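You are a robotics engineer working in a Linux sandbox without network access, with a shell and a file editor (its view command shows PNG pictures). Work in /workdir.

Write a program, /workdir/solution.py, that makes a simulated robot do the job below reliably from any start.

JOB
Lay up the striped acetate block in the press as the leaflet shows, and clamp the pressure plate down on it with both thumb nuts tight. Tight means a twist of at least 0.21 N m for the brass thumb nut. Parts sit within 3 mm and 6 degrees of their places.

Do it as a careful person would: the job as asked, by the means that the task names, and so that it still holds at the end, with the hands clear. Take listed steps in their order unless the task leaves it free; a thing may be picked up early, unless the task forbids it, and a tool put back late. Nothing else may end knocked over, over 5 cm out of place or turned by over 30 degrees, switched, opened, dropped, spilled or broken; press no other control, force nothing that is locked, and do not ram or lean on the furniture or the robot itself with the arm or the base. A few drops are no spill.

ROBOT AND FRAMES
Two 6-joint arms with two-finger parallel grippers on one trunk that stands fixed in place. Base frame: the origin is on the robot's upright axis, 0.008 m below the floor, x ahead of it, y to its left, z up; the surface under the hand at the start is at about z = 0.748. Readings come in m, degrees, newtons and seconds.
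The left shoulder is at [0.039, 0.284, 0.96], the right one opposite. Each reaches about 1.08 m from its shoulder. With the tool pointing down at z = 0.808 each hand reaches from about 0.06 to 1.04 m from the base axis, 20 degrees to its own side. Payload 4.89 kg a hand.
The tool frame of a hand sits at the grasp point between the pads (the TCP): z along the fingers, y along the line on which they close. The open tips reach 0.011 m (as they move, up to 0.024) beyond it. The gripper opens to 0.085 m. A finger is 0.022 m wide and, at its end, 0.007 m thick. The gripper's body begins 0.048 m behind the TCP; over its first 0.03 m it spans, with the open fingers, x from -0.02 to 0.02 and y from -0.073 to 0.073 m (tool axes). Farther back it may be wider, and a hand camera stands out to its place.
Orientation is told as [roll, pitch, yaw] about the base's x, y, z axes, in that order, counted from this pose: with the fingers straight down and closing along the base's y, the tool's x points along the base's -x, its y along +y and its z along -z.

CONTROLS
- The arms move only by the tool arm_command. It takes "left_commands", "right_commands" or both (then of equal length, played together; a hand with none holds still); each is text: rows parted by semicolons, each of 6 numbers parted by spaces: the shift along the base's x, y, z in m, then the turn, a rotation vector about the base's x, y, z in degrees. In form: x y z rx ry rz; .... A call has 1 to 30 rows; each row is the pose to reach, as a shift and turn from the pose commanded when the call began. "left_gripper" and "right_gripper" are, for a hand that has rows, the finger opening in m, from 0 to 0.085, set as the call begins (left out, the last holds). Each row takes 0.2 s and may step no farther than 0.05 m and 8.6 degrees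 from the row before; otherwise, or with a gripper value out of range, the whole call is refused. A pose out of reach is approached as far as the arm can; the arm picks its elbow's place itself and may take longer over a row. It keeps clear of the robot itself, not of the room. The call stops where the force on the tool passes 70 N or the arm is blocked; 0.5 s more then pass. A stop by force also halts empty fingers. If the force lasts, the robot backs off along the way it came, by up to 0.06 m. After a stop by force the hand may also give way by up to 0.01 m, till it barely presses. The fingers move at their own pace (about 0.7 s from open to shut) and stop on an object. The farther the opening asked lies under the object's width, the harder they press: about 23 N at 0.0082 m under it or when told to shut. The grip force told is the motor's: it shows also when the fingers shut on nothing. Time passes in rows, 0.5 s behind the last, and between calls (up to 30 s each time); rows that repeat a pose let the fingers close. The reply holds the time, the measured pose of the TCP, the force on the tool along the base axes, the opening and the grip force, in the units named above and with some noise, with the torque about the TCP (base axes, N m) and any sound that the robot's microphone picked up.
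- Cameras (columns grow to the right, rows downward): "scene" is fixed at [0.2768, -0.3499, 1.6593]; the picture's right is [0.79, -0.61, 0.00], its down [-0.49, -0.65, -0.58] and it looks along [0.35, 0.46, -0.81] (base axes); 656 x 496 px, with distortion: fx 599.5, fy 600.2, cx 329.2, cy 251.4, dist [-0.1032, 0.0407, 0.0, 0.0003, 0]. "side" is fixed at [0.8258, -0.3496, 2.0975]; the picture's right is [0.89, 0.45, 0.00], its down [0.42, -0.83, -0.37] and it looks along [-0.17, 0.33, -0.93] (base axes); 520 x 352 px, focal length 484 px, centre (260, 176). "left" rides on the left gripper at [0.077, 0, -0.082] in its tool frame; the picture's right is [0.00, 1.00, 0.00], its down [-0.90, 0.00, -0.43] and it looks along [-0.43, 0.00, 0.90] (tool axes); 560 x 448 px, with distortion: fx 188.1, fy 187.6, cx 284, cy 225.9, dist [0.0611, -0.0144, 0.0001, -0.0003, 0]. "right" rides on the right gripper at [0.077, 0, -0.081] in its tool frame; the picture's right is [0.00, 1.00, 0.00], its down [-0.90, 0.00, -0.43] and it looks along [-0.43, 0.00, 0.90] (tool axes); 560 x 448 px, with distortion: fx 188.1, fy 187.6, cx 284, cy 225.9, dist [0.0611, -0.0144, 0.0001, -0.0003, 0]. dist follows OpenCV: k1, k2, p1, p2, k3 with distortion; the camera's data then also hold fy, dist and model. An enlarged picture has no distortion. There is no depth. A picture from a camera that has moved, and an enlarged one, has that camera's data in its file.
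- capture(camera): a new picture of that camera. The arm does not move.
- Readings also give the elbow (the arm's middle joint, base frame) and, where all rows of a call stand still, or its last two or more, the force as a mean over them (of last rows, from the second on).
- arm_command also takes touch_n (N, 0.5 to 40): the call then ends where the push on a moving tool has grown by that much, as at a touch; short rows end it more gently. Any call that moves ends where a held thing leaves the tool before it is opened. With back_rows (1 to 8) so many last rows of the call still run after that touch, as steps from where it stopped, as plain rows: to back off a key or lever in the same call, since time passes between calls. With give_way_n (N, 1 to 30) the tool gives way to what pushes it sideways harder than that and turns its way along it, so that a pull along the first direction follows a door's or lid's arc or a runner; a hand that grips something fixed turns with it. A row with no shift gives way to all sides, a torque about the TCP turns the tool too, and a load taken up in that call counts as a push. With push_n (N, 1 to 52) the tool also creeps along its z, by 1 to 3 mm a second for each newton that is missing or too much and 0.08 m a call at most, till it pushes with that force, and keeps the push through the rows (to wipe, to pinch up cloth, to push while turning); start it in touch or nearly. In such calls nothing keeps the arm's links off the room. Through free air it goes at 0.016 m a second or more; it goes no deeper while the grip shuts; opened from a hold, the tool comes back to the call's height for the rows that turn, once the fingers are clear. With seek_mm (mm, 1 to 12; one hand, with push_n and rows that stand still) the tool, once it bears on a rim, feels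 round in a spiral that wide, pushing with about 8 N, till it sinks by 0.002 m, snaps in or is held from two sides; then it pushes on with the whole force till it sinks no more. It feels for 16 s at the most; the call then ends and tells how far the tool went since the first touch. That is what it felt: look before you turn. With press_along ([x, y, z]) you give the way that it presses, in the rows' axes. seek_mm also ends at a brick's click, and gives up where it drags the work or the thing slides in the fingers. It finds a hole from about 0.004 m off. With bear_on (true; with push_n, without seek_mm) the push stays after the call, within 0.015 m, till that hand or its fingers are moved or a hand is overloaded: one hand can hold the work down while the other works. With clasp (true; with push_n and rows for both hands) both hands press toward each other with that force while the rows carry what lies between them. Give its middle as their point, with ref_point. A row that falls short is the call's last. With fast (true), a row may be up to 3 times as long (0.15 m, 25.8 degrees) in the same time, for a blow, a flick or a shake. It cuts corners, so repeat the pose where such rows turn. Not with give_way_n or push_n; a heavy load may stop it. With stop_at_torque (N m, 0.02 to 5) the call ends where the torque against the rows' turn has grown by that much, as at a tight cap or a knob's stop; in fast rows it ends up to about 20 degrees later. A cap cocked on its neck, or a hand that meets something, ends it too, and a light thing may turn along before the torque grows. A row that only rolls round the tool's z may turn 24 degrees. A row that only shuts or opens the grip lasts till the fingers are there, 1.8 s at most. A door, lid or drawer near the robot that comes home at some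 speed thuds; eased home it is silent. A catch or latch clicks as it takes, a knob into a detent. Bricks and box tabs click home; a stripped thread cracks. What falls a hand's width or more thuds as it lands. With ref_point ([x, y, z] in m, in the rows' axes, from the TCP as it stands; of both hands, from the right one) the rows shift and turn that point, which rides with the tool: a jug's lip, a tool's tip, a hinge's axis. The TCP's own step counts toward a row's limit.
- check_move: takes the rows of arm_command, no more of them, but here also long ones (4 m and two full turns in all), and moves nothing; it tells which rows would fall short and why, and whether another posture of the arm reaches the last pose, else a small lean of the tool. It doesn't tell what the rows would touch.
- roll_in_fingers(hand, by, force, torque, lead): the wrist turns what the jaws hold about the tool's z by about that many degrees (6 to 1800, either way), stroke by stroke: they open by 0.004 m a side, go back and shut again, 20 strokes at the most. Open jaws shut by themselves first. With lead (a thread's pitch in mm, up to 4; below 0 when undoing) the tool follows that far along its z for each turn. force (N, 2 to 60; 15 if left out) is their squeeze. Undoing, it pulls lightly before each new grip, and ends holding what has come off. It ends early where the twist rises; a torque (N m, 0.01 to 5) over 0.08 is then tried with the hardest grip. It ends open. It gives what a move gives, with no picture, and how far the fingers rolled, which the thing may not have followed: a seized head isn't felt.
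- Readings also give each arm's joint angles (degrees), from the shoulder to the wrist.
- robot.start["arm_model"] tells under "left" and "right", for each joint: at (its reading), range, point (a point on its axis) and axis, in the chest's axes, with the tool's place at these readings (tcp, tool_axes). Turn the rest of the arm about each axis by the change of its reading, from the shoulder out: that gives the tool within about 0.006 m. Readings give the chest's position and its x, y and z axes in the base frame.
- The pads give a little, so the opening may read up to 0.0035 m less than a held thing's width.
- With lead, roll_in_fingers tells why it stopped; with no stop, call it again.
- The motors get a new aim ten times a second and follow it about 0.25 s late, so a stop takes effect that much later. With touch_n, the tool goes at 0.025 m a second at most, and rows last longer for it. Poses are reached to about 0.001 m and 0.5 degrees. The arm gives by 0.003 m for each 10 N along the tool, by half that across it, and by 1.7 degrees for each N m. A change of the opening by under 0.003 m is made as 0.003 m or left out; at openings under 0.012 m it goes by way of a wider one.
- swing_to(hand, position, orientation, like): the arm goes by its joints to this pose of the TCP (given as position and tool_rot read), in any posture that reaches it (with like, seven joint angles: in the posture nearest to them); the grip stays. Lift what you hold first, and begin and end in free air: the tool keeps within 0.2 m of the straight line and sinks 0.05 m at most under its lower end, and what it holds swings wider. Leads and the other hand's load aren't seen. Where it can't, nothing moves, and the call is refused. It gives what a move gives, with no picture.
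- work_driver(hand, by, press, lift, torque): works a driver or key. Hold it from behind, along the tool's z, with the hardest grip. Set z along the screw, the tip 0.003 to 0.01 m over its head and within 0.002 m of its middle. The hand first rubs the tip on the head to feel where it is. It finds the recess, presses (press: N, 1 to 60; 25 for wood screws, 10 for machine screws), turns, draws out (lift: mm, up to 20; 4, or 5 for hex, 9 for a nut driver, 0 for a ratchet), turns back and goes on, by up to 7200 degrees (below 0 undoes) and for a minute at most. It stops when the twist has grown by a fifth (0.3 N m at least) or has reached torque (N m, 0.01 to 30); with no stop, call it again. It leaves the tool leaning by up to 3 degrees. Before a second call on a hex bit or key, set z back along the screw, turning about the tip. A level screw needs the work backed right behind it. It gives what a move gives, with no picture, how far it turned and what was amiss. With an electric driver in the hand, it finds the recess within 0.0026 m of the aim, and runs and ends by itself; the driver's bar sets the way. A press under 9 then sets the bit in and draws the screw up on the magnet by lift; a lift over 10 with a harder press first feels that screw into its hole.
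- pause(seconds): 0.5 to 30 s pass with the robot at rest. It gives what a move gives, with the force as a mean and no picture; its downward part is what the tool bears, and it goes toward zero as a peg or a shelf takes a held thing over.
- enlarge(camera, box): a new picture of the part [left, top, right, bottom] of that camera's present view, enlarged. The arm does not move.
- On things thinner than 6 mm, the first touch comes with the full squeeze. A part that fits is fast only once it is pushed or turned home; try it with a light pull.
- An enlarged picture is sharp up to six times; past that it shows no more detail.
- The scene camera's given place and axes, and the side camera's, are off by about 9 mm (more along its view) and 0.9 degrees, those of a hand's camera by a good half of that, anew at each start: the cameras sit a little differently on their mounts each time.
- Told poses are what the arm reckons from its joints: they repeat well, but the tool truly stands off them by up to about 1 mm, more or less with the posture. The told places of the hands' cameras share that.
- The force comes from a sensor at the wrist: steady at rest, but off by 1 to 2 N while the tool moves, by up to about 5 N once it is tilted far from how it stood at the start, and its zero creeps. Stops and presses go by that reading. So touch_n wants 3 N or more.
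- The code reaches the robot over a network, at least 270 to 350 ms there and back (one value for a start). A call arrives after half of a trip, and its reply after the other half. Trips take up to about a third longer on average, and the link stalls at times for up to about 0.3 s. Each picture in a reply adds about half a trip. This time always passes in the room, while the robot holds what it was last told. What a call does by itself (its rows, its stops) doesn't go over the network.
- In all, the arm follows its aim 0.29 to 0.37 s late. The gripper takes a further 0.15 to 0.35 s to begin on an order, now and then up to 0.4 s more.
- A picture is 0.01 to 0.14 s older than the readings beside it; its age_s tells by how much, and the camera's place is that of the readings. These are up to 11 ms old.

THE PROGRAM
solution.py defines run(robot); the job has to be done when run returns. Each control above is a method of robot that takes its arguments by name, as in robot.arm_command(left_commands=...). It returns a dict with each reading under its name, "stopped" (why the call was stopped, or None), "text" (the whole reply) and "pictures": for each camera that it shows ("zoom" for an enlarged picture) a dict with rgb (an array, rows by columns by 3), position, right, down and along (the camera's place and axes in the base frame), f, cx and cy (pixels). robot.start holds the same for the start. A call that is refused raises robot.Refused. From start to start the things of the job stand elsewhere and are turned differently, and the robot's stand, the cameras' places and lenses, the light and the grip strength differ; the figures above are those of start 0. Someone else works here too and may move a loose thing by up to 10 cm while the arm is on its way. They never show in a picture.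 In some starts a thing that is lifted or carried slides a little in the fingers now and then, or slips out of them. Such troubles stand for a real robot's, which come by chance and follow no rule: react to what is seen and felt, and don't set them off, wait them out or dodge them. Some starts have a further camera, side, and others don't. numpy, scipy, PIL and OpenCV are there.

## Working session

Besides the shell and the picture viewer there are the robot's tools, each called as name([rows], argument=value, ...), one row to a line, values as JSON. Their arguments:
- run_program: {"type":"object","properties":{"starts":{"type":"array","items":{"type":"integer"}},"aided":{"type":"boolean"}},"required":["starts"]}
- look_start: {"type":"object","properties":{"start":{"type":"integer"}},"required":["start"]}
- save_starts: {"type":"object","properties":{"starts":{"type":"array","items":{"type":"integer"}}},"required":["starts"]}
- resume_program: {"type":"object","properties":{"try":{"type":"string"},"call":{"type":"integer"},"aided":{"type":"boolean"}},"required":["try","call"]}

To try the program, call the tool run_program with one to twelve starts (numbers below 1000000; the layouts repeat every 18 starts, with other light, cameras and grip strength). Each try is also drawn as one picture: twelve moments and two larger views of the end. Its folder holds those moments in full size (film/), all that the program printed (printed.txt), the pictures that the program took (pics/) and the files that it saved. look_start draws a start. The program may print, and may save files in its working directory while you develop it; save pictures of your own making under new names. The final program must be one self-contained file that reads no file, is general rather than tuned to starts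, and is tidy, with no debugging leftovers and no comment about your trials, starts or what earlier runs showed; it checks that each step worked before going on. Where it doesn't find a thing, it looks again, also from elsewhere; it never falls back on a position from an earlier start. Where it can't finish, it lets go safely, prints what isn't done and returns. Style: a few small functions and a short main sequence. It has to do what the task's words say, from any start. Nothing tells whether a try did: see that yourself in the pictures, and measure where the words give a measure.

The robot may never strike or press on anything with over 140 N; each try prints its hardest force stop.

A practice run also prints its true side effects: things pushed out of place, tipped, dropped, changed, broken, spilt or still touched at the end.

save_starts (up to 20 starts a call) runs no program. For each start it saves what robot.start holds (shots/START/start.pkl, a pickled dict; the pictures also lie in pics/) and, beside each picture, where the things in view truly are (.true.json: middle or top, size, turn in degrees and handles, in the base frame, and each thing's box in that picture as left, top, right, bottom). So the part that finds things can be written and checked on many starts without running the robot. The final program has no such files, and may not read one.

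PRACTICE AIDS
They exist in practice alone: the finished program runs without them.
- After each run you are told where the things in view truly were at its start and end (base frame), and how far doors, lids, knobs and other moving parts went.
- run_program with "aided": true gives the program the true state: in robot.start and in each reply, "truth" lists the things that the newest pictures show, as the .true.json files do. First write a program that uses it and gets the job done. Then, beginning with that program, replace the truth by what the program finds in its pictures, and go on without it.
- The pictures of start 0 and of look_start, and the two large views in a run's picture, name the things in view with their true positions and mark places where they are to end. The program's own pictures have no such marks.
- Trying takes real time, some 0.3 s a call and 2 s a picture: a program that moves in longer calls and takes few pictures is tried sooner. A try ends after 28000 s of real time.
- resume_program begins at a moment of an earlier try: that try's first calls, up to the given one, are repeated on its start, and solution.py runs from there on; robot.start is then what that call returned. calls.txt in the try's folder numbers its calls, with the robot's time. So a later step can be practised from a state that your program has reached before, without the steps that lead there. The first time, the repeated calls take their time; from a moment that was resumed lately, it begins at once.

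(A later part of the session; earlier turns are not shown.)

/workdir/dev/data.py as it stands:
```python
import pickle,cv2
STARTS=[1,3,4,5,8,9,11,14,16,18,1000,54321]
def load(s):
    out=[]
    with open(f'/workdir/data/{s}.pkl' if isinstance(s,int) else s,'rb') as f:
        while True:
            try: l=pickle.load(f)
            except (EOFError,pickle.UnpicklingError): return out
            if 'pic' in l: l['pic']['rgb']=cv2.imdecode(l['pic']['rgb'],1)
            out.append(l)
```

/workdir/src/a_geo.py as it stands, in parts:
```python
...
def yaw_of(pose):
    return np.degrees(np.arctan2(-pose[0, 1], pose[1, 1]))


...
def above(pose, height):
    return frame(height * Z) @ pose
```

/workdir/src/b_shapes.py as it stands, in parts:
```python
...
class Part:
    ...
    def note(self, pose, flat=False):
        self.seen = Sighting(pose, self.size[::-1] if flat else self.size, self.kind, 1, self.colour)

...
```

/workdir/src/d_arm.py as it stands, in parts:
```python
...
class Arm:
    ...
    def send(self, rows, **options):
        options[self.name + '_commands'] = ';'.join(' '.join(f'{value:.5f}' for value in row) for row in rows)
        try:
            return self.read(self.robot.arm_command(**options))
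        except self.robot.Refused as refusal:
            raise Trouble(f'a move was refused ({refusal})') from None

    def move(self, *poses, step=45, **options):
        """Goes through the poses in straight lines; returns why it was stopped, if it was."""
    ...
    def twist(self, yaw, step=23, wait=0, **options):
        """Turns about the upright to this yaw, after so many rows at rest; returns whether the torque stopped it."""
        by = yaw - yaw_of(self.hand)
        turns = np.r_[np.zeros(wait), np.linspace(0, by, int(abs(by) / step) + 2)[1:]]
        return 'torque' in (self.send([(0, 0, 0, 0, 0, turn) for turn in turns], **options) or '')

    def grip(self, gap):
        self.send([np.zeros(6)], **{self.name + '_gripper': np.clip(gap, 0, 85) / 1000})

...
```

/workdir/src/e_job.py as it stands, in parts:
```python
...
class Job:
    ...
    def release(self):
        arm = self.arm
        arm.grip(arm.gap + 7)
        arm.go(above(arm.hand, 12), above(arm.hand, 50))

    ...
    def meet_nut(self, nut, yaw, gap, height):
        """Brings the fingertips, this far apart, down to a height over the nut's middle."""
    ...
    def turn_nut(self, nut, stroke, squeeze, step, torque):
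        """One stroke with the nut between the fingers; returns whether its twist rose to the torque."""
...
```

```bash
cd /workdir && cat dev/log.py dev/drop.py dev/mk.py dev/ed.py dev/brief.sh dev/v3.py dev/v2.py dev/show.py; ls runs | tail -30
```

```text
import sys,pickle,time,traceback,functools
_run=run
def _six(T): return np.r_[T[:3,3],angles_of(T)]
def instrument(robot):
    global fit
    sys.stdout=open('out.txt','w',buffering=1);np.set_printoptions(precision=1,suppress=True,linewidth=250)
    S=dict(n=0,pic=0,t=0,truth=robot.start.get('truth'),depth=0)
    class R:
        start=robot.start;Refused=robot.Refused
        def __getattr__(s,k):
            def f(**kw):
                r=getattr(robot,k)(**kw);S['n']+=1;S['t']=r.get('t',S['t'])
                if k=='enlarge': S['zoom']=r['pictures']['zoom']
                if r.get('truth'): S['truth']=r['truth']
                if k=='arm_command':
                    h='left' if 'left_commands' in kw else 'right';o={a:b for a,b in kw.items() if 'commands' not in a}
                    snd=[l for l in r['text'].split('\n') if 'sound' in l.lower() or 'heard' in l.lower()]
                    if r['stopped'] or snd or 'stop_at_torque' in o or 'push_n' in o or o.get('touch_n')==4 or o and r[h+'_gripper_force']>5 and 'touch_n' not in o: print(f"   #{S['n']} {h[0]}",{a[-7:]:np.round(b,3).tolist() for a,b in o.items()},np.r_[np.array(r[h+'_position'])*1000,r[h+'_tool_rot']],'F',r[h+'_wrist_force'],'T',r[h+'_ft_torque'][2],'gap',round(r[h+'_finger_gap']*1000,1),r[h+'_gripper_force'],(r['stopped'] or '')[:70],*snd)
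                return r
            return f
    def wrapm(C,name,after=None):
        g=getattr(C,name,None)
        if g is None: return
        def f(self,*a,**k):
            if not after:
                d=[getattr(x,'name',None) or (f'turn{x.turn} lean{x.lean} open{x.opening}' if isinstance(x,Grip) else x) for x in a]
                print(f"{name} #{S['n']} t={S['t']:.0f}",*d)
            if name in('bring','clamp') or name=='turn_nut' and a[1]<100:
                st={k:v for k,v in vars(self).items() if k not in('arms','arm','todo','done','missed')}
                pickle.dump(dict(st=st,n=len(self.done),seen=[p.seen and tuple(p.seen) for p in self.done+self.todo],arm=self.arm.name,parms=[p.arm and p.arm.name for p in self.done+self.todo],places=[p.place for p in self.done+self.todo],mounts=[x.mount for x in self.arms]),open(f"state{S['n']}.pkl",'wb'))
            r=g(self,*a,**k)
            if after: after(self,a,r)
            return r
        setattr(C,name,f)
    for n in 'find_press survey search bring pick set_aside insert check review clamp turn_nut thumb_nut find_spot'.split(): wrapm(Job,n)
    def look(A,a,v):
        p=S['zoom'];v.id=S['pic'];S['pic']+=1
        with open('log.pkl','ab') as f: pickle.dump(dict(id=v.id,n=S['n'],hand=A.name,pose=np.r_[A.hand[:3,3]/1000,angles_of(A.hand)],gap=A.gap/1000,mount=A.mount,pic={**p,'rgb':cv2.imencode('.jpg',p['rgb'],[1,97,cv2.IMWRITE_JPEG_SAMPLING_FACTOR,cv2.IMWRITE_JPEG_SAMPLING_FACTOR_444])[1]},truth=S['truth']),f)
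    wrapm(Arm,'look',look);wrapm(Arm,'twist',lambda A,a,r:0)
    wrapm(Arm,'feel',lambda A,a,r: r>1.5 and print(f'   short {r:.1f}'))
    wrapm(Job,'survey',lambda J,a,r: print('  ',*[f"{p.name[:3]}"+(f"{p.seen.pose[:3,3].round()}{p.mismatch(p.seen):.0f}"+'L'*int(lies_flat(p.seen.size)) if p.seen else '-') for p in J.todo]))
    f0=fit
    def fit(views,edges,start,spread,blockers=()):
        p,q=f0(views,edges,start,spread,blockers);who=sys._getframe(1).f_code.co_name
        if who in('inspect','refit_press','refit_hold','find_press') and (abs(spread[3])<1e-3 or q>.7):
            e=''
            if S['truth']:
                c=p[:3,3]+13*Z*(len(edges)==len(press_edges()));t=min(S['truth'],key=lambda t:norm(np.array(t['centre'])*1000-c))
                e=t['name'][:5],(c-np.array(t['centre'])*1000)@p[:3,:3],t['tilt']
            print(f'   fit {who} pic{views[0].id} q={q:.2f}',_six(np.linalg.inv(start)@p),*e)
            with open('log.pkl','ab') as f: pickle.dump(dict(fit=who,ids=[v.id for v in views],edges=edges.astype('f'),start=start,spread=spread,blockers=[tuple(b[:2]) for b in blockers],pose=p,q=q),f)
        return p,q
    return R()
def restore(robot,path):
    robot.start['pictures']={h:robot.capture(camera=h)['pictures'][h] for h in('left','right')}
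    d=pickle.load(open(path,'rb')) if isinstance(path,str) else pickle.loads(path);job=Job(robot);vars(job).update(d['st'])
    for p,s in zip(job.todo,d['seen']): p.seen=s and Sighting(*s)
    for i,p in enumerate(job.todo):
        p.arm=job.arms[(d['parms'][i] if 'parms' in d else d['arm'])=='right']
        if 'places' in d: p.place=d['places'][i]
    job.done,job.todo=job.todo[:d['n']],job.todo[d['n']:]
    for a,m in zip(job.arms,d['mounts']):
        a.mount=m
        if a.name==d['arm']: job.arm=a
    return job
def run(robot):
    t=time.time()
    try: _run(instrument(robot))
    except Exception: traceback.print_exc(file=sys.stdout)
    print('END real',round(time.time()-t))


def _drops(P):
    rng=np.random.default_rng();go=Arm.go;count={}
    def g(arm,*poses):
        f=sys._getframe(2);part=f.f_locals.get('part')
        if arm.holds and sys._getframe(1).f_code.co_name=='travel' and part and count.get(id(part),0)<1 and rng.random()<P[part.kind]:
            count[id(part)]=1;c=np.array([_six(p) for p in poses[:-1]]);s=np.r_[0,np.cumsum(norm(np.diff(c,axis=0))+1e-6)];u=rng.random()*s[-1]
            p=np.array([np.interp(u,s,c[:,k]) for k in range(6)]);p[4]+=rng.uniform(-1,1)*{'bar':35,'nut':20,'plate':4}[part.kind];p[3]+=rng.uniform(-8,8)
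            arm.move(poses[0],nudged(np.eye(4),p));gap=arm.gap;arm.grip(gap+14);arm.grip(gap-10)
            r=arm.robot.capture(camera='scene')
            print('DROP',part.name,p,[(t['name'][:5],np.round(np.array(t['centre'])*1000).tolist(),t['tilt']) for t in r.get('truth',[]) if part.name[:3] in t['name']])
            raise Trouble('dropped on purpose')
        return go(arm,*poses)
    Arm.go=g
# usage: mk.py [state.pkl] < body ; builds an instrumented solution whose run is the body
import sys,glob
s=''.join(open(f).read() for f in sorted(glob.glob('/workdir/src/*.py')))+open('/workdir/dev/log.py').read()
b=sys.stdin.read()
s+='def _run(robot):\n'+(f"    job=restore(robot,{open(sys.argv[1],'rb').read()!r})\n" if sys.argv[1:] else '')+''.join('    '+l+'\n' for l in b.split('\n'))
open('/workdir/solution.py','w').write(s)
def sub(f,*pairs):
    s=open(f).read()
    for a,b in pairs:
        assert s.count(a)==1,(a,s.count(a));s=s.replace(a,b)
    open(f,'w').write(s)
def cut(f,a,b,new):
    s=open(f).read();i=s.index(a);j=s.index(b,i+1) if b else len(s);open(f,'w').write(s[:i]+new+s[j:])
A,B,C,D,E=['/workdir/src/'+n+'.py' for n in 'a_geo b_shapes c_find d_arm e_job'.split()]
#!/bin/bash
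# condensed log: brief.sh RUN from to
sed -n "$2,$3p" runs/$1/out.txt | grep -v "^bring\|^search\|^survey\|^check\|refit_press\|gripper\|touch_n" | sed 's/ t=[0-9]*//; s/ open.*//; s/  */ /g; s/\. / /g; s/^ fit//; s/^\( [a-z]\{3\}[-[][^a-z]*\).*/\1/; s/Mishap: dropped on purpose.//' | grep . | cut -c1-130
exec(open('/workdir/dev/vt.py').read())
import time
def loadrun(r):
    L=load(glob.glob(f'/workdir/runs/{r}*/log.pkl')[0] if '_' not in r else f'/workdir/runs/{r}/log.pkl')
    P={l['id']:l for l in L if 'pic' in l};F=[l for l in L if 'fit' in l]
    return P,F
def vw(l): return mkview(l,l['mount'])
def show(r,ids,cols=3,w=600,out='v/a.png'):
    P,F=loadrun(r);ims=[]
    for i in ids:
        im=draw(vw(P[i]),[(f['edges'],f['pose'],f['blockers']) for f in F if i in f['ids']],2)
        cv2.putText(im,str(i),(10,40),0,1.2,(0,0,255),2);ims.append(im)
    mont(out,ims,cols,w)
exec(open('/workdir/dev/vt.py').read())
import time
S2=[36,37,38,39,40,42,43,45,46,48,49,51,53]
def load2(s):
    D=load(f'/workdir/data2/{s}.pkl');T=pickle.load(open(f'/workdir/data2/t{s}.pkl','rb'))
    M=pickle.load(open('/workdir/dev/M2.pkl','rb'));V=[mkview(l,M[s,l['hand']]) for l in D]
    scans=[Scan(V[k:k+3],D[k]['centre'],h) for k,h in((2,240),(5,200),(8,200))]
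    return scans,T,D
exec(open('/workdir/dev/v3.py').read())
ids=[int(a) for a in sys.argv[2:]];show(sys.argv[1],ids,*((3,600) if len(ids)<=6 else (4,450)))
015_start46
015_start48
015_start49
015_start51
015_start53
016_start37
017_start0
017_start37
017_start40
017_start45
018_start40
019_start40
020_start0
020_start12
020_start13
020_start15
020_start2
020_start37
020_start5
020_start9
021_start15
022_start15
023_start9
024_start10
024_start15
024_start3
024_start6
024_start7
024_start8
025_start40
```

View /workdir/start0/pics/000_scene.png

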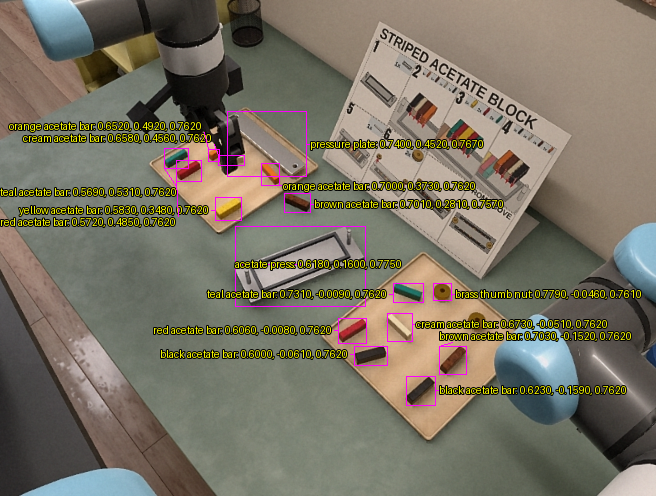

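```bash
cd /workdir && ls runs/020_start0 | head -40; cat dev/vt.py; tail -60 runs/020_start0/out.txt | cut -c1-230; cat runs/025_start40/out.txt | cut -c1-220
```

```text
calls.txt
film
film.png
log.pkl
out.txt
pics
printed.txt
solution.py
state108.pkl
state128.pkl
state148.pkl
state169.pkl
state190.pkl
state210.pkl
state217.pkl
state247.pkl
state268.pkl
state289.pkl
state310.pkl
state330.pkl
state350.pkl
state370.pkl
state389.pkl
state47.pkl
state529.pkl
state543.pkl
state558.pkl
state573.pkl
state588.pkl
state603.pkl
state67.pkl
state87.pkl
import sys,glob
sys.path.insert(0,'/workdir/dev')
from data import *;from mont import mont
for f in sorted(glob.glob('/workdir/src/[a-z]_*.py')): exec(compile(open(f).read(),f,'exec'))
np.set_printoptions(precision=2,suppress=True,linewidth=200)
def handpose(l): p=l['pose'];return frame(p[:3]*1000,p[5],p[4],p[3])
def mkview(l,mount=np.eye(4),block=True): return View(l['pic'],mount,hand_boxes(handpose(l),l['gap']*1000) if block else [])
def draw(view,items,k=2,img=None):
    im=cv2.resize(view.rgb[...,::-1].astype(np.uint8),None,fx=k,fy=k,interpolation=cv2.INTER_CUBIC) if img is None else img
    for it in items:
        edges,pose=it[:2];bl=it[2] if len(it)>2 else ()
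        p=outline(view,edges,pose,bl)[0]
        for u in (view.project(p)+.5)*k-.5: cv2.circle(im,tuple(int(round(v*16)) for v in u),16 if k>1 else 8,(255,0,255),-1,cv2.LINE_AA,4)
        if len(it)>3 and len(p): cv2.putText(im,it[3],tuple(int(v) for v in view.project(pose[:3,3])*k+[12,0]),0,.45,(255,0,0),1,cv2.LINE_AA)
    return im
def six(T): return np.r_[T[:3,3],Rotation.from_matrix(T[:3,:3]).as_euler('xyz',degrees=True)]
def load1(s):
    D=load(s);C={D[k]['hand']:np.linalg.inv(handpose(D[k]))@mkview(D[k]).camera for k in(1,4)}
    for l in D: l['pose']=six(mkview(l).camera@np.linalg.inv(C[l['hand']]))/[1e3,1e3,1e3,1,1,1]
    return D
def calib(l):
    v=mkview(l,block=False);e=pad_edges(l['gap']*1000)
    T=np.linalg.inv(v.camera)@handpose(l);e=e@T[:3,:3].T;e[:,0]+=T[:3,3]
    pose,q=fit([v],e,v.camera,[5,5,6,.35,.35,.35]);return np.linalg.inv(pose)@v.camera,q
def tpose(t): return frame(np.array(t['centre'])*1000,t['yaw'])
def rel(a,b):
    r=six(np.linalg.inv(a)@b);r[5]=wrap(r[5]);return r
turn_nut #473 t=919 thumb nut 230 5 23 0.1
   #478 r {'gripper': 0.025} [714.5 138.1 819.2  -0.2  -0.3 115.2] F [0.7, 0.0, 1.0] T 0.02 gap 30.1 18.3 
   #479 r {'_torque': 0.1} [ 714.6  138.4  818.3    0.    -0.4 -115. ] F [-0.2, 0.6, 0.8] T 0.03 gap 30.1 17.8 
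turn_nut #480 t=934 thumb nut 230 5 23 0.1
   #485 r {'gripper': 0.025} [519.3 180.2 818.4  -0.4  -0.1 115. ] F [0.3, 0.4, -0.2] T 0.0 gap 30.1 18.3 
   #486 r {'_torque': 0.1} [ 519.3  181.1  817.5   -0.4   -0.2 -115.1] F [1.4, 2.2, 0.5] T 0.04 gap 30.1 17.9 
turn_nut #487 t=950 thumb nut 230 5 23 0.1
   #492 r {'gripper': 0.025} [714.7 138.1 817.6   0.    0.  115.4] F [0.4, 1.2, 1.1] T 0.01 gap 30.1 18.4 
   #493 r {'_torque': 0.1} [ 714.6  138.3  816.8    0.2   -0.1 -115.2] F [0.4, 1.7, -1.6] T 0.0 gap 30.1 17.7 
turn_nut #494 t=969 thumb nut 230 5 23 0.1
   #499 r {'gripper': 0.025} [518.9 181.3 818.    0.    0.  115.2] F [0.0, 0.8, 0.0] T 0.0 gap 30.1 17.6 
   #500 r {'_torque': 0.1} [ 518.9  180.4  817.3    0.1   -0.2 -115.4] F [-1.8, -2.3, -0.2] T 0.01 gap 30.1 17.7 
turn_nut #501 t=984 thumb nut 230 5 23 0.1
   #506 r {'gripper': 0.025} [714.2 138.3 816.9  -0.5  -0.1 114.8] F [-0.1, 0.4, 0.6] T 0.02 gap 30.1 18.3 
   #507 r {'_torque': 0.1} [ 714.5  137.8  816.2   -0.2   -0.3 -114.8] F [0.3, 0.6, -0.1] T 0.02 gap 29.7 17.7 
turn_nut #508 t=999 thumb nut 230 5 23 0.1
   #513 r {'gripper': 0.025} [519.2 181.  816.9  -0.1  -0.2 114.9] F [0.2, 1.4, 0.4] T 0.0 gap 29.7 17.8 
   #514 r {'_torque': 0.1} [ 519.   180.5  815.9    0.    -0.3 -115.2] F [2.1, -0.3, 0.6] T 0.01 gap 29.7 18.1 
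turn_nut #515 t=1014 thumb nut 230 5 23 0.1
   #520 r {'gripper': 0.025} [714.3 138.4 816.1  -0.3   0.  114.7] F [0.1, 0.8, 0.4] T 0.0 gap 29.7 17.7 
   #521 r {'_torque': 0.1} [714.7 138.3 815.5  -0.5   0.  -40.6] F [-0.3, 0.4, 0.5] T -0.07 gap 29.7 18.3 stopped in row 8 (right hand): the torque grew by the amount asked; th
turn_nut #522 t=1030 thumb nut 230 5 23 0.1
   #527 r {'gripper': 0.025} [518.9 180.8 815.8  -0.2  -0.1 115.3] F [0.8, 1.2, 0.4] T 0.0 gap 29.7 18.1 
   #528 r {'_torque': 0.1} [519.  180.9 815.7  -0.1   0.   77.7] F [-0.1, 0.4, 0.3] T -0.1 gap 29.7 17.9 stopped in row 3 (right hand): the torque grew by the amount asked; th
turn_nut #529 t=1043 thumb nut 56 30 2 0.28
   #534 r {'gripper': 0.0} [714.4 137.9 815.9   0.2   0.4  28.2] F [1.5, -2.0, 1.6] T -0.02 gap 30.1 23.0 
   #535 r {'_torque': 0.28} [714.  138.3 815.6   0.    0.1 -28.1] F [0.0, 0.7, 0.4] T 0.05 gap 30.1 22.7 
thumb_nut #536 t=1062 thumb nut
   #542 r {'push_n': 48, '_torque': 0.28} [717.8 138.5 826.3  -0.3  -0.4 -13.8] F [-0.1, -4.2, 46.8] T 0.16 gap 14.0 3.0 
turn_nut #543 t=1080 thumb nut 56 30 2 0.28
   #549 r {'gripper': 0.0} [519.2 180.8 816.1  -0.2  -0.2  27.7] F [0.5, -1.8, 1.4] T 0.0 gap 29.7 22.9 
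   #550 r {'_torque': 0.28} [519.  180.7 816.   -0.2  -0.3 -27.7] F [0.0, 0.1, 0.2] T 0.09 gap 29.7 23.1 
thumb_nut #551 t=1101 thumb nut
   #557 r {'push_n': 48, '_torque': 0.28} [519.1 183.4 827.1   0.1   0.1   9.3] F [-0.6, 0.3, 4.9] T -0.03 gap 12.9 0.1 stopped in row 10 (right hand): the torque grew by the amount asked; t
turn_nut #558 t=1114 thumb nut 56 30 2 0.28
   #564 r {'gripper': 0.0} [714.8 138.2 815.4   0.3   0.1  28.2] F [0.8, -1.3, 0.8] T -0.03 gap 29.7 22.7 
   #565 r {'_torque': 0.28} [714.1 138.3 815.1   0.    0.1 -27.9] F [0.1, -0.2, 1.4] T 0.16 gap 29.7 23.3 
thumb_nut #566 t=1136 thumb nut
   #572 r {'push_n': 48, '_torque': 0.28} [716.1 139.5 826.5   0.    0.2   9.1] F [-0.8, 1.9, 3.7] T -0.04 gap 15.0 2.2 stopped in row 10 (right hand): the torque grew by the amount asked; t
turn_nut #573 t=1149 thumb nut 56 30 2 0.28
   #579 r {'gripper': 0.0} [518.9 180.5 815.8  -0.3   0.4  28. ] F [0.1, 0.7, 0.1] T -0.01 gap 30.1 23.0 
   #580 r {'_torque': 0.28} [519.2 180.3 815.8  -0.2   0.4 -28.1] F [0.0, 0.8, 0.0] T 0.11 gap 30.1 22.8 
thumb_nut #581 t=1171 thumb nut
   #587 r {'push_n': 48, '_torque': 0.28} [519.3 181.8 826.7   0.    0.4  13.1] F [-2.0, 0.7, 3.2] T 0.02 gap 5.3 0.4 stopped in row 9 (right hand): the torque grew by the amount asked; th
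turn_nut #588 t=1184 thumb nut 56 30 2 0.28
   #594 r {'gripper': 0.0} [714.7 138.3 815.7  -0.1   0.1  28.1] F [0.0, -1.6, 1.5] T -0.02 gap 29.7 22.8 
   #595 r {'_torque': 0.28} [714.2 138.3 815.5  -0.2   0.1 -27.5] F [-0.6, 0.4, 1.1] T 0.16 gap 29.7 22.4 
thumb_nut #596 t=1205 thumb nut
   #602 r {'push_n': 48, '_torque': 0.28} [714.7 140.1 826.6  -0.2   0.1   9.4] F [-1.1, 3.7, 5.5] T -0.05 gap 5.9 1.7 stopped in row 10 (right hand): the torque grew by the amount asked; t
turn_nut #603 t=1218 thumb nut 56 30 2 0.28
   #609 r {'gripper': 0.0} [519.2 180.7 815.3  -0.1  -0.4  27.9] F [0.7, -1.7, 1.3] T -0.04 gap 30.1 22.9 
   #610 r {'_torque': 0.28} [519.2 180.4 815.1   0.3  -0.3 -27.4] F [-0.4, -0.2, 1.1] T 0.13 gap 30.1 22.6 
thumb_nut #611 t=1241 thumb nut
   #617 r {'push_n': 48, '_torque': 0.28} [519.8 182.9 826.8   0.    0.3  13.2] F [0.6, 0.4, 3.2] T -0.01 gap 17.8 0.5 stopped in row 9 (right hand): the torque grew by the amount asked; th
check #618 t=1253 thumb nut
   fit inspect pic82 q=0.72 [ 0.5  0.  -0.5  0.  -0.  -0. ] brass [-0.3  0.1 -0.9] 0
check #621 t=1257 thumb nut
   fit inspect pic83 q=0.73 [ 0.7  0.1 -0.3  0.  -0.  -0. ] black [-26.2   0.2  24.2] 0
The block is laid up and clamped.
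END real 1508
turn_nut #5 t=1074 thumb nut 56 30 2 0.3
   #11 r {'gripper': 0.0} [876.2 -68.9 816.3   0.    0.2  27.8] F [1.9, -2.0, 0.8] T 0.0 gap 30.0 26.7 
   #12 r {'_torque': 0.3} [875.6 -68.3 814.8  -0.3   0.2 -27.7] F [-2.5, -0.9, 0.6] T 0.13 gap 30.0 26.6 
turn_nut #13 t=1096 thumb nut 56 30 2 0.3
   #18 r {'gripper': 0.0} [688.6   0.5 816.8  -0.1  -0.2  28.3] F [1.3, -3.2, 1.5] T -0.03 gap 30.0 26.5 
   #19 r {'_torque': 0.3} [688.7   0.8 816.5  -0.1   0.  -27.6] F [0.3, 0.8, 0.8] T 0.18 gap 30.0 26.7 
   #25 r {'touch_n': 5} [876.  -67.5 829.5   0.3   0.   14.9] F [-0.7, 0.4, 1.5] T 0.01 gap 14.9 0.0 stopped in row 4 (right hand): the force on the tool changed by as muc
   short 4.1
Traceback (most recent call last):
  File "solution.py", line 853, in run
    try: _run(instrument(robot))
         ~~~~^^^^^^^^^^^^^^^^^^^
  File "solution.py", line 870, in _run
    th(nuts[0],15,13,.28);th(nuts[0],15,13,.28)
    ~~^^^^^^^^^^^^^^^^^^^
  File "solution.py", line 866, in th
    arm=job.meet_nut(n,15,gap,4.5)
  File "solution.py", line 726, in meet_nut
    raise Trouble('something is in the way at a thumb nut')
<run_path>.Trouble: something is in the way at a thumb nut
END real 96
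```

```bash
cd /workdir && grep -l roll_in_fingers runs/*/calls.txt; for f in $(grep -l roll_in_fingers runs/*/calls.txt); do echo == $f; grep roll_in $f | cut -c1-250 | tail -6; done; tail -25 runs/025_start40/solution.py | cut -c1-250; cat runs/020_start0/printed.txt | tail -40
```

```text
runs/006_start0/calls.txt
runs/008_start0/calls.txt
runs/009_start0/calls.txt
== runs/006_start0/calls.txt
185 346.9 s roll_in_fingers
187 415.2 s roll_in_fingers
189 480.5 s roll_in_fingers
191 522.6 s roll_in_fingers
193 553.7 s roll_in_fingers
== runs/008_start0/calls.txt
326 610.8 s roll_in_fingers
== runs/009_start0/calls.txt
343 763.2 s roll_in_fingers
        a.mount=m
        if a.name==d['arm']: job.arm=a
    return job
def run(robot):
    t=time.time()
    try: _run(instrument(robot))
    except Exception: traceback.print_exc(file=sys.stdout)
    print('END real',round(time.time()-t))
def _run(robot):
    job=restore(robot,b'\x80\x04\x95\xb5\x14\x00\x00\x00\x00\x00\x00}\x94(\x8c\x02st\x94}\x94(\x8c\x05press\x94\x8c\x16numpy._core.multiarray\x94\x8c\x0c_reconstruct\x94\x93\x94\x8c\x05numpy\x94\x8c\x07ndarray\x94\x93\x94K\x00\x85\x94C\x01b\x94\x87\x
    def yaw():
        r=robot.capture(camera='scene');return [t['yaw'] for t in r['truth'] if t['name'][:5]=='brass']
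    job.arm.grip(40)
    nuts=job.done[-2:]
    for n in nuts: n.place[2,3]=35.5;n.note(job.press@n.place)
    job.release()
    for n in nuts: job.turn_nut(n,56,30,2,.3)
    def th(n,gap,depth,tq):
        arm=job.meet_nut(n,15,gap,4.5)
        arm.send([(0,0,-d/1000,0,0,0) for d in np.linspace(0,depth,6)[1:]]);r=robot.pause(seconds=.5)
        s=arm.twist(-15,2,stop_at_torque=tq);y=15-yaw_of(arm.hand);g=arm.gap;arm.move(above(arm.hand,45),step=10)
        print('RES',gap,depth,tq,'F',r['right_wrist_force'],r['right_finger_gap'],s,round(y),g,yaw())
    th(nuts[0],15,13,.28);th(nuts[0],15,13,.28)
    for gap,depth,tq in((15,10,.22),(15,10,.26),(15,10,.26),(15,10,.3),(15,13,.26),(15,13,.3),(15,13,.3),(15,13,.35),(19,10,.26),(19,10,.3),(19,10,.35),(12,13,.3),(0,13,.22),(0,13,.26)): th(nuts[1],gap,depth,tq)
    
```

```bash
cd /workdir && cat runs/018_start40/out.txt runs/019_start40/out.txt | grep -v "gripper'" | cut -c1-190 | head -90
```

```text
Traceback (most recent call last):
  File "solution.py", line 838, in run
    try: _run(instrument(robot))
         ~~~~^^^^^^^^^^^^^^^^^^^
  File "solution.py", line 842, in _run
    job=restore(robot,b'\x80\x04\x95\xb5\x14\x00\x00\x00\x00\x00\x00}\x94(\x8c\x02st\x94}\x94(\x8c\x05press\x94\x8c\x16numpy._core.multiarray\x94\x8c\x0c_reconstruct\x94\x93\x94\x8c\x05numpy
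  File "solution.py", line 826, in restore
    d=pickle.load(open(path,'rb')) if isinstance(path,str) else pickle.loads(path);job=Job(robot);vars(job).update(d['st'])
                                                                                       ~~~^^^^^^^
  File "solution.py", line 501, in __init__
    self.arms = [Arm(robot, 'left'), Arm(robot, 'right')]
                 ~~~^^^^^^^^^^^^^^^
  File "solution.py", line 383, in __init__
    self.lens = robot.start['pictures'][name]
                ~~~~~~~~~~~~~~~~~~~~~~~^^^^^^
KeyError: 'left'
END real 0
   TRUTH [('aceta', [782.0, -34.0, 776.0], -20.0, 0), ('press', [782.0, -33.0, 785.0], 160.0, 0), ('brass', [688.0, 1.0, 796.0], -116.0, 0)]
turn_nut #6 t=1074 thumb nut 56 30 2 0.3
   #13 r {'_torque': 0.3} [876.  -68.5 814.   -0.3   0.1 -27.3] F [-1.7, -1.2, 0.7] T 0.17 gap 29.7 26.9 
   TRUTH [('aceta', [782.0, -34.0, 776.0], -20.0, 0), ('press', [782.0, -34.0, 785.0], 160.0, 0), ('brass', [688.0, 1.0, 796.0], -116.0, 0)]
turn_nut #17 t=1098 thumb nut 56 30 2 0.3
   #24 r {'_torque': 0.3} [687.8   1.2 814.7  -0.4  -0.3 -27.3] F [0.2, -1.9, 0.5] T 0.24 gap 29.7 26.3 
   TRUTH [('aceta', [782.0, -34.0, 776.0], -20.0, 0), ('press', [782.0, -33.0, 785.0], 160.0, 0), ('brass', [688.0, 1.0, 796.0], -161.0, 0)]
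turn_nut #28 t=1122 thumb nut 56 30 2 0.3
   #35 r {'_torque': 0.3} [875.8 -68.3 814.    0.1  -0.2 -27.7] F [-1.1, -3.0, 0.8] T 0.19 gap 29.7 27.1 
   TRUTH [('aceta', [782.0, -34.0, 776.0], -20.0, 0), ('press', [782.0, -33.0, 785.0], 160.0, 0), ('brass', [688.0, 1.0, 796.0], -161.0, 0)]
turn_nut #39 t=1147 thumb nut 56 30 2 0.3
   #46 r {'_torque': 0.3} [687.8   1.2 814.3  -0.1  -0.1 -27.5] F [0.0, 0.8, 0.7] T 0.2 gap 30.0 26.9 
   TRUTH [('aceta', [782.0, -34.0, 776.0], -20.0, 0), ('press', [782.0, -34.0, 785.0], 160.0, 0), ('brass', [688.0, 1.0, 796.0], -172.0, 0)]
thumb_nut #50 t=1172 thumb nut
   #55 r {'touch_n': 5} [876.4 -67.6 829.5   0.3  -0.1  14.2] F [-0.2, 0.6, 1.4] T 0.01 gap 14.5 0.1 stopped in row 4 (right hand): the force on the tool changed by as muc
   short 2.9
   #56 r {'push_n': 48, '_torque': 0.3} [877.1 -67.4 829.4  -0.3  -0.2  13.7] F [-1.8, -0.7, 3.4] T 0.03 gap 14.5 0.1 stopped in row 9 (right hand): the torque grew by the amount asked; th
   TRUTH [('aceta', [782.0, -34.0, 776.0], -20.0, 0), ('press', [782.0, -34.0, 785.0], 160.0, 0), ('brass', [688.0, 1.0, 796.0], -172.0, 0)]
thumb_nut #58 t=1186 thumb nut
   #62 r {'touch_n': 5} [687.9   1.4 829.   -0.2   0.1  14.1] F [-0.2, 0.6, 1.6] T 0.0 gap 14.5 0.0 stopped in row 4 (right hand): the force on the tool changed by as muc
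   short 2.3
   #63 r {'push_n': 48, '_torque': 0.3} [689.1   2.  828.8  -0.2   0.   -1. ] F [-3.5, -1.2, 8.3] T 0.04 gap 12.5 0.1 stopped in row 15 (right hand): the torque grew by the amount asked; t
   TRUTH [('aceta', [782.0, -34.0, 776.0], -20.0, 0), ('press', [782.0, -34.0, 785.0], 160.0, 0), ('brass', [688.0, 1.0, 796.0], 173.0, 0)]
thumb_nut #65 t=1200 thumb nut
   #69 r {'touch_n': 5} [875.7 -67.3 829.4   0.3   0.3  13.9] F [0.0, 0.7, 1.3] T 0.02 gap 15.2 0.0 stopped in row 4 (right hand): the force on the tool changed by as muc
   short 2.8
   #70 r {'push_n': 48, '_torque': 0.3} [876.3 -67.3 829.   -0.2   0.   13.8] F [-0.6, 0.2, 1.5] T -0.01 gap 24.4 0.4 stopped in row 9 (right hand): the torque grew by the amount asked; th
   TRUTH [('aceta', [782.0, -34.0, 776.0], -20.0, 0), ('press', [782.0, -34.0, 785.0], 160.0, 0), ('brass', [688.0, 1.0, 796.0], 173.0, 0)]
thumb_nut #72 t=1212 thumb nut
   #76 r {'touch_n': 5} [687.7   1.4 829.    0.4   0.   13.8] F [-0.5, 0.6, 1.2] T -0.01 gap 14.5 0.1 stopped in row 4 (right hand): the force on the tool changed by as muc
   short 2.3
   #77 r {'push_n': 48, '_torque': 0.3} [688.5   2.1 828.9  -0.2  -0.1  11.5] F [-0.4, 0.1, 5.0] T 0.03 gap 14.5 0.1 stopped in row 9 (right hand): the torque grew by the amount asked; th
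   TRUTH [('aceta', [782.0, -34.0, 776.0], -20.0, 0), ('press', [782.0, -34.0, 785.0], 160.0, 0), ('brass', [688.0, 1.0, 796.0], 170.0, 0)]
thumb_nut #79 t=1223 thumb nut
   #83 r {'touch_n': 5} [876.1 -67.2 829.4  -0.1   0.1  13.6] F [-0.4, 0.7, 1.1] T 0.02 gap 14.5 0.0 stopped in row 4 (right hand): the force on the tool changed by as muc
   short 2.8
   #84 r {'push_n': 48, '_torque': 0.3} [876.8 -66.9 829.3  -0.3  -0.2  12.9] F [-1.3, -0.5, 3.8] T 0.04 gap 14.5 0.0 stopped in row 9 (right hand): the torque grew by the amount asked; th
   TRUTH [('aceta', [782.0, -34.0, 776.0], -20.0, 0), ('press', [782.0, -34.0, 785.0], 160.0, 0), ('brass', [688.0, 1.0, 796.0], 170.0, 0)]
thumb_nut #86 t=1235 thumb nut
   #90 r {'touch_n': 5} [687.5   1.4 829.    0.2   0.1  13.9] F [0.3, 0.3, 1.1] T 0.01 gap 14.9 0.0 stopped in row 4 (right hand): the force on the tool changed by as muc
   short 2.4
   #91 r {'push_n': 48, '_torque': 0.3} [688.3   1.7 829.    0.   -0.3  11.9] F [-1.9, -0.5, 4.8] T 0.04 gap 14.5 0.0 stopped in row 9 (right hand): the torque grew by the amount asked; th
   TRUTH [('aceta', [782.0, -34.0, 776.0], -20.0, 0), ('press', [782.0, -33.0, 785.0], 160.0, 0), ('brass', [688.0, 1.0, 796.0], 167.0, 0)]
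review #93 t=1246 thumb nut
   fit inspect pic0 q=0.66 [ 1.9 -0.5  1.1  0.   0.   0. ] black [27.  -0.5 23.8] 0
review #96 t=1252 thumb nut
   fit inspect pic1 q=0.71 [ 1.9  0.2  1.  -0.   0.   0. ] brass [ 1.7  0.4 -0.4] 0
   #103 r {'touch_n': 5} [875.9 -67.  829.2   0.    0.1  -0.1] F [-0.4, 0.6, 1.2] T 0.0 gap 14.9 0.1 stopped in row 4 (right hand): the force on the tool changed by as muc
   short 2.6
   #104 r {'push_n': 48, '_torque': 0.1} [876.4 -66.9 829.2   0.   -0.3  -0.2] F [-1.5, 0.6, 4.6] T -0.02 gap 14.5 0.0 stopped in row 8 (right hand): the torque grew by the amount asked; th
   TRUTH [('aceta', [782.0, -34.0, 776.0], -20.0, 0), ('press', [782.0, -33.0, 785.0], 160.0, 0), ('brass', [688.0, 1.0, 796.0], 167.0, 0)]
   #110 r {'touch_n': 5} [876.  -67.5 829.3   0.3   0.1  -0.1] F [-0.3, 0.8, 1.4] T 0.01 gap 14.9 0.3 stopped in row 4 (right hand): the force on the tool changed by as muc
   short 2.7
   #111 r {'push_n': 48, '_torque': 0.15} [876.4 -66.8 829.3  -0.2   0.   -0.2] F [0.3, 0.6, 2.8] T -0.01 gap 14.5 0.1 stopped in row 8 (right hand): the torque grew by the amount asked; th
   TRUTH [('aceta', [782.0, -34.0, 776.0], -20.0, 0), ('press', [782.0, -33.0, 785.0], 160.0, 0), ('brass', [688.0, 1.0, 796.0], 167.0, 0)]
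   short 2.7
   #118 r {'push_n': 48, '_torque': 0.2} [876.2 -66.6 829.3  -0.4  -0.4  -0.1] F [-0.2, 0.5, 5.4] T -0.02 gap 14.5 0.0 stopped in row 9 (right hand): the torque grew by the amount asked; th
   TRUTH [('aceta', [782.0, -34.0, 776.0], -20.0, 0), ('press', [782.0, -33.0, 785.0], 160.0, 0), ('brass', [688.0, 1.0, 796.0], 167.0, 0)]
   #124 r {'touch_n': 5} [876.  -67.7 829.5   0.    0.1   0. ] F [-0.8, 0.9, 1.2] T 0.0 gap 14.5 0.1 stopped in row 4 (right hand): the force on the tool changed by as muc
   short 2.9
   #125 r {'push_n': 48, '_torque': 0.25} [876.7 -67.3 829.3  -0.2  -0.3  -0.1] F [-0.3, 0.5, 3.7] T 0.0 gap 14.5 0.0 stopped in row 9 (right hand): the torque grew by the amount asked; th
   TRUTH [('aceta', [782.0, -34.0, 776.0], -20.0, 0), ('press', [782.0, -33.0, 785.0], 160.0, 0), ('brass', [688.0, 1.0, 796.0], 167.0, 0)]
   #131 r {'touch_n': 5} [688.1   0.4 829.1   0.3   0.1  -0.4] F [-0.5, 0.8, 1.1] T 0.01 gap 14.9 0.0 stopped in row 4 (right hand): the force on the tool changed by as muc
   short 2.6
   #132 r {'push_n': 48, '_torque': 0.1} [688.8   0.4 828.8  -0.1  -0.1  -0.5] F [-3.3, -0.6, 3.9] T 0.03 gap 16.8 0.0 stopped in row 9 (right hand): the torque grew by the amount asked; th
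   TRUTH [('aceta', [782.0, -34.0, 776.0], -20.0, 0), ('press', [782.0, -33.0, 785.0], 160.0, 0), ('brass', [688.0, 1.0, 796.0], 167.0, 0)]
   short 2.2
   #139 r {'push_n': 48, '_torque': 0.15} [688.3   1.9 828.7   0.   -0.2   0.2] F [-1.6, 1.0, 4.5] T 0.02 gap 10.9 0.4 stopped in row 9 (right hand): the torque grew by the amount asked; th
   TRUTH [('aceta', [782.0, -34.0, 776.0], -20.0, 0), ('press', [782.0, -33.0, 785.0], 160.0, 0), ('brass', [688.0, 1.0, 796.0], 167.0, 0)]
   #145 r {'touch_n': 5} [688.6   1.5 828.8   0.   -0.2  -0.3] F [-0.3, 0.7, 0.4] T 0.01 gap 14.5 0.0 stopped in row 4 (right hand): the force on the tool changed by as muc
   short 2.3
   #146 r {'push_n': 48, '_torque': 0.2} [689.4   2.2 829.2  -0.3  -0.1  -0.2] F [0.3, 0.0, 3.9] T -0.02 gap 14.5 0.1 stopped in row 9 (right hand): the torque grew by the amount asked; th
   TRUTH [('aceta', [782.0, -34.0, 776.0], -20.0, 0), ('press', [782.0, -33.0, 785.0], 160.0, 0), ('brass', [688.0, 1.0, 796.0], 168.0, 0)]
```

```bash
cd /workdir && for r in 006 008 009; do echo == $r; ls runs/${r}_start0 | tr '\n' ' '; grep -n -B3 -A8 "roll_in" runs/${r}_start0/solution.py | tail -28 | cut -c1-200; grep -i "roll\|twist" runs/${r}_start0/*.txt | grep -v calls.txt | cut -c1-420 | tail -8; done
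```

```text
== 006
calls.txt film film.png log.pkl out.txt pics printed.txt solution.py 64-        L.go(P(q,zz+.003,y),say='trim')
65-        L.go(P(q,zz-.01,y),step=.002,touch_n=5,say='seat');print('sunk',zz-L.pose[2]);L.zoom('seat',q+[0,0,.062],4);tr(LOG[-1])
66-        for k in range(5):
67:            r=L.take(robot.roll_in_fingers(hand='left',by=360 if k==0 else 1800,lead=1.25,torque=.3))
68-            print('roll',r['t'],L.pose,L.force,L.gap,r['left_ft_torque'],r['stopped'],extra(r));L.zoom('roll',q+[0,0,.055],4);tr(LOG[-1])
69-            if 'twist' in r['text'] and k>0: break
70-        L.go(P(L.pose,H,L.pose[5]),grip=.045)
runs/006_start0/out.txt:roll 346.9 [  0.7154   0.138    0.8229   0.5      0.4    -12.2   ] [ 0.3 -0.5  0.1] 0.0451 [0.07, 0.05, -0.02] None ['stops so far: 1', 'fingers rolled: 360.0', 'strokes: 4']
runs/006_start0/out.txt:roll 415.2 [   0.7154    0.1384    0.8209    0.2       0.1    -162.6   ] [ 0.7 -0.3  0.2] 0.0448 [0.05, 0.08, -0.01] None ['stops so far: 1', 'fingers rolled: 1050.0', 'strokes: 7']
runs/006_start0/out.txt:roll 480.5 [   0.7155    0.1388    0.8183    0.5      -0.2    -162.4   ] [ 0.6 -0.1 -0.2] 0.0448 [0.04, 0.07, -0.02] None ['stops so far: 1', 'fingers rolled: 900.0', 'strokes: 6']
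runs/006_start0/out.txt:roll 522.6 [   0.7158    0.1388    0.818     0.1      -0.6    -139.    ] [-0.1 -0.5  0.1] 0.0451 [0.08, -0.04, 0.0] it turns too hard, or the strokes slip, at about 0.26 N m ['stops so far: 1', 'fingers rolled: 320.0', 'strokes: 4', 'stopped: it turns too hard, or the strokes slip, at about 0.26 N m']
runs/006_start0/out.txt:roll 553.7 [   0.7157    0.1388    0.818    -0.5      -0.1    -117.3   ] [ 0.5 -0.5  0.1] 0.0451 [0.07, 0.07, 0.0] it turns too hard, or the strokes slip, at about 0.27 N m ['stops so far: 1', 'fingers rolled: 128.0', 'strokes: 3', 'stopped: it turns too hard, or the strokes slip, at about 0.27 N m']
== 008
calls.txt film film.png log.pkl out.txt pics printed.txt solution.py 75-    for j in range(6):
76-        show(spin(L,-10,0,rate=5))
77-    L.grip(.04);show(L.take(robot.pause(seconds=1)))
78:    r=L.take(robot.roll_in_fingers(hand='left',by=90,lead=1.25,torque=.24,force=60));show(r);print(extra(r))
runs/008_start0/out.txt:[  0.8178 -47.3   ] [ 0.4 -0.3 -0.1] 0.0451 0.0 T -0.02 None [(168.0, 0), (-12.0, 0), (-14.0, 0)] ['fingers rolled: 90.0', 'strokes: 2']
runs/008_start0/out.txt:['stops so far: 1', 'fingers rolled: 90.0', 'strokes: 2']
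== 009
calls.txt film film.png out.txt printed.txt solution.py 76-    for T in (.2,.25,.3):
77-        show(spin(L,-18,0,rate=.6,stop_at_torque=T),('slow',T));robot.pause(seconds=1)
78-    L.grip(.04)
79:    r=L.take(robot.roll_in_fingers(hand='left',by=360,lead=1.25,torque=.24));show(r);print(extra(r))
runs/009_start0/out.txt: [   0.8165 -104.3   ] 0.3 T -0.02  [(168.0, 0), (-12.0, 0), (16.0, 0)] ['fingers rolled: 360.0', 'strokes: 4']
runs/009_start0/out.txt:['stops so far: 1', 'fingers rolled: 360.0', 'strokes: 4']
```

```bash
cd /workdir && python3 dev/mk.py runs/017_start40/state571.pkl <<'E'
def yaw():
    r=robot.capture(camera='scene');return [t['yaw'] for t in r['truth'] if t['name'][:5]=='brass']
job.arm.grip(40)
nuts=job.done[-2:]
for n in nuts: n.place[2,3]=34.5;n.note(job.press@n.place)
job.release()
for n in nuts: job.turn_nut(n,56,30,2,.3)
def th(n,gap,depth,tq,step=2):
    arm=job.meet_nut(n,15,gap,7)
    arm.send([(0,0,-d/1000,0,0,0) for d in np.linspace(0,depth,6)[1:]]);r=robot.pause(seconds=.5)
    s=arm.twist(-15,step,stop_at_torque=tq);y=15-yaw_of(arm.hand);g=arm.gap;arm.move(above(arm.hand,45),step=10)
    print('RES',gap,depth,tq,'F',r['right_wrist_force'],r['right_finger_gap'],s,round(y),g,yaw())
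th(nuts[0],15,13,.28);th(nuts[0],15,13,.28)
for gap,depth,tq in((15,10,.22),(15,10,.26),(15,10,.26),(15,10,.3),(15,13,.26),(15,13,.3),(15,13,.3),(15,13,.35),(19,10,.26),(19,10,.3),(19,10,.35),(19,13,.35),(12,13,.3),(0,13,.22),(0,13,.26),(0,13,.3)): th(nuts[1],gap,depth,tq)
E
```

```text
(no output)
```

resume_program(try="017_start40", call=571, aided=true)

```text
start 40: the program ran to its end; ended at 1438 s after 186 calls; force stops 0; side effects: none; picture: runs/026_start40/film.png
truly, at the start (base frame, m): acetate press middle [0.782, -0.033, 0.776], turned -20.0 degrees; black acetate bar middle [0.728, -0.378, 0.763], turned -97.0 degrees; cream acetate bar middle [0.787, 0.219, 0.763], turned -97.0 degrees; brown acetate bar middle [0.808, -0.385, 0.763], turned -93.0 degrees; orange acetate bar middle [0.872, 0.254, 0.763], turned -99.0 degrees; teal acetate bar middle [0.799, 0.31, 0.763], turned -97.0 degrees; red acetate bar middle [0.78, -0.322, 0.763], turned 124.0 degrees; yellow acetate bar middle [0.79, 0.164, 0.763], turned 126.0 degrees; red acetate bar middle [0.793, 0.264, 0.763], turned -97.0 degrees; teal acetate bar middle [0.844, -0.163, 0.758], turned 117.0 degrees; orange acetate bar middle [0.859, 0.095, 0.763], turned 80.0 degrees; brown acetate bar middle [0.858, 0.212, 0.763], turned -83.0 degrees; cream acetate bar middle [0.801, -0.238, 0.763], turned -159.0 degrees; black acetate bar middle [0.855, -0.334, 0.763], turned -18.0 degrees; pressure plate middle [0.951, 0.198, 0.768], turned -97.0 degrees; brass thumb nut middle [0.902, -0.293, 0.761], turned -95.0 degrees
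truly, at the end (base frame, m): acetate press middle [0.782, -0.034, 0.776], turned -20.0 degrees; black acetate bar middle [0.853, -0.06, 0.772], turned 160.0 degrees; cream acetate bar middle [0.841, -0.056, 0.772], turned 160.0 degrees; brown acetate bar middle [0.83, -0.052, 0.772], turned 160.0 degrees; orange acetate bar middle [0.818, -0.047, 0.772], turned 160.0 degrees; teal acetate bar middle [0.807, -0.043, 0.772], turned 160.0 degrees; red acetate bar middle [0.796, -0.039, 0.772], turned 160.0 degrees; yellow acetate bar middle [0.783, -0.034, 0.772], turned 160.0 degrees; red acetate bar middle [0.77, -0.03, 0.772], turned 160.0 degrees; teal acetate bar middle [0.759, -0.025, 0.772], turned 160.0 degrees; orange acetate bar middle [0.748, -0.022, 0.772], turned -20.0 degrees; brown acetate bar middle [0.736, -0.017, 0.772], turned -20.0 degrees; cream acetate bar middle [0.725, -0.013, 0.772], turned 160.0 degrees; black acetate bar middle [0.713, -0.008, 0.772], turned -20.0 degrees; pressure plate middle [0.782, -0.034, 0.785], turned 160.0 degrees; brass thumb nut middle [0.688, 0.001, 0.796], turned 150.0 degrees
```

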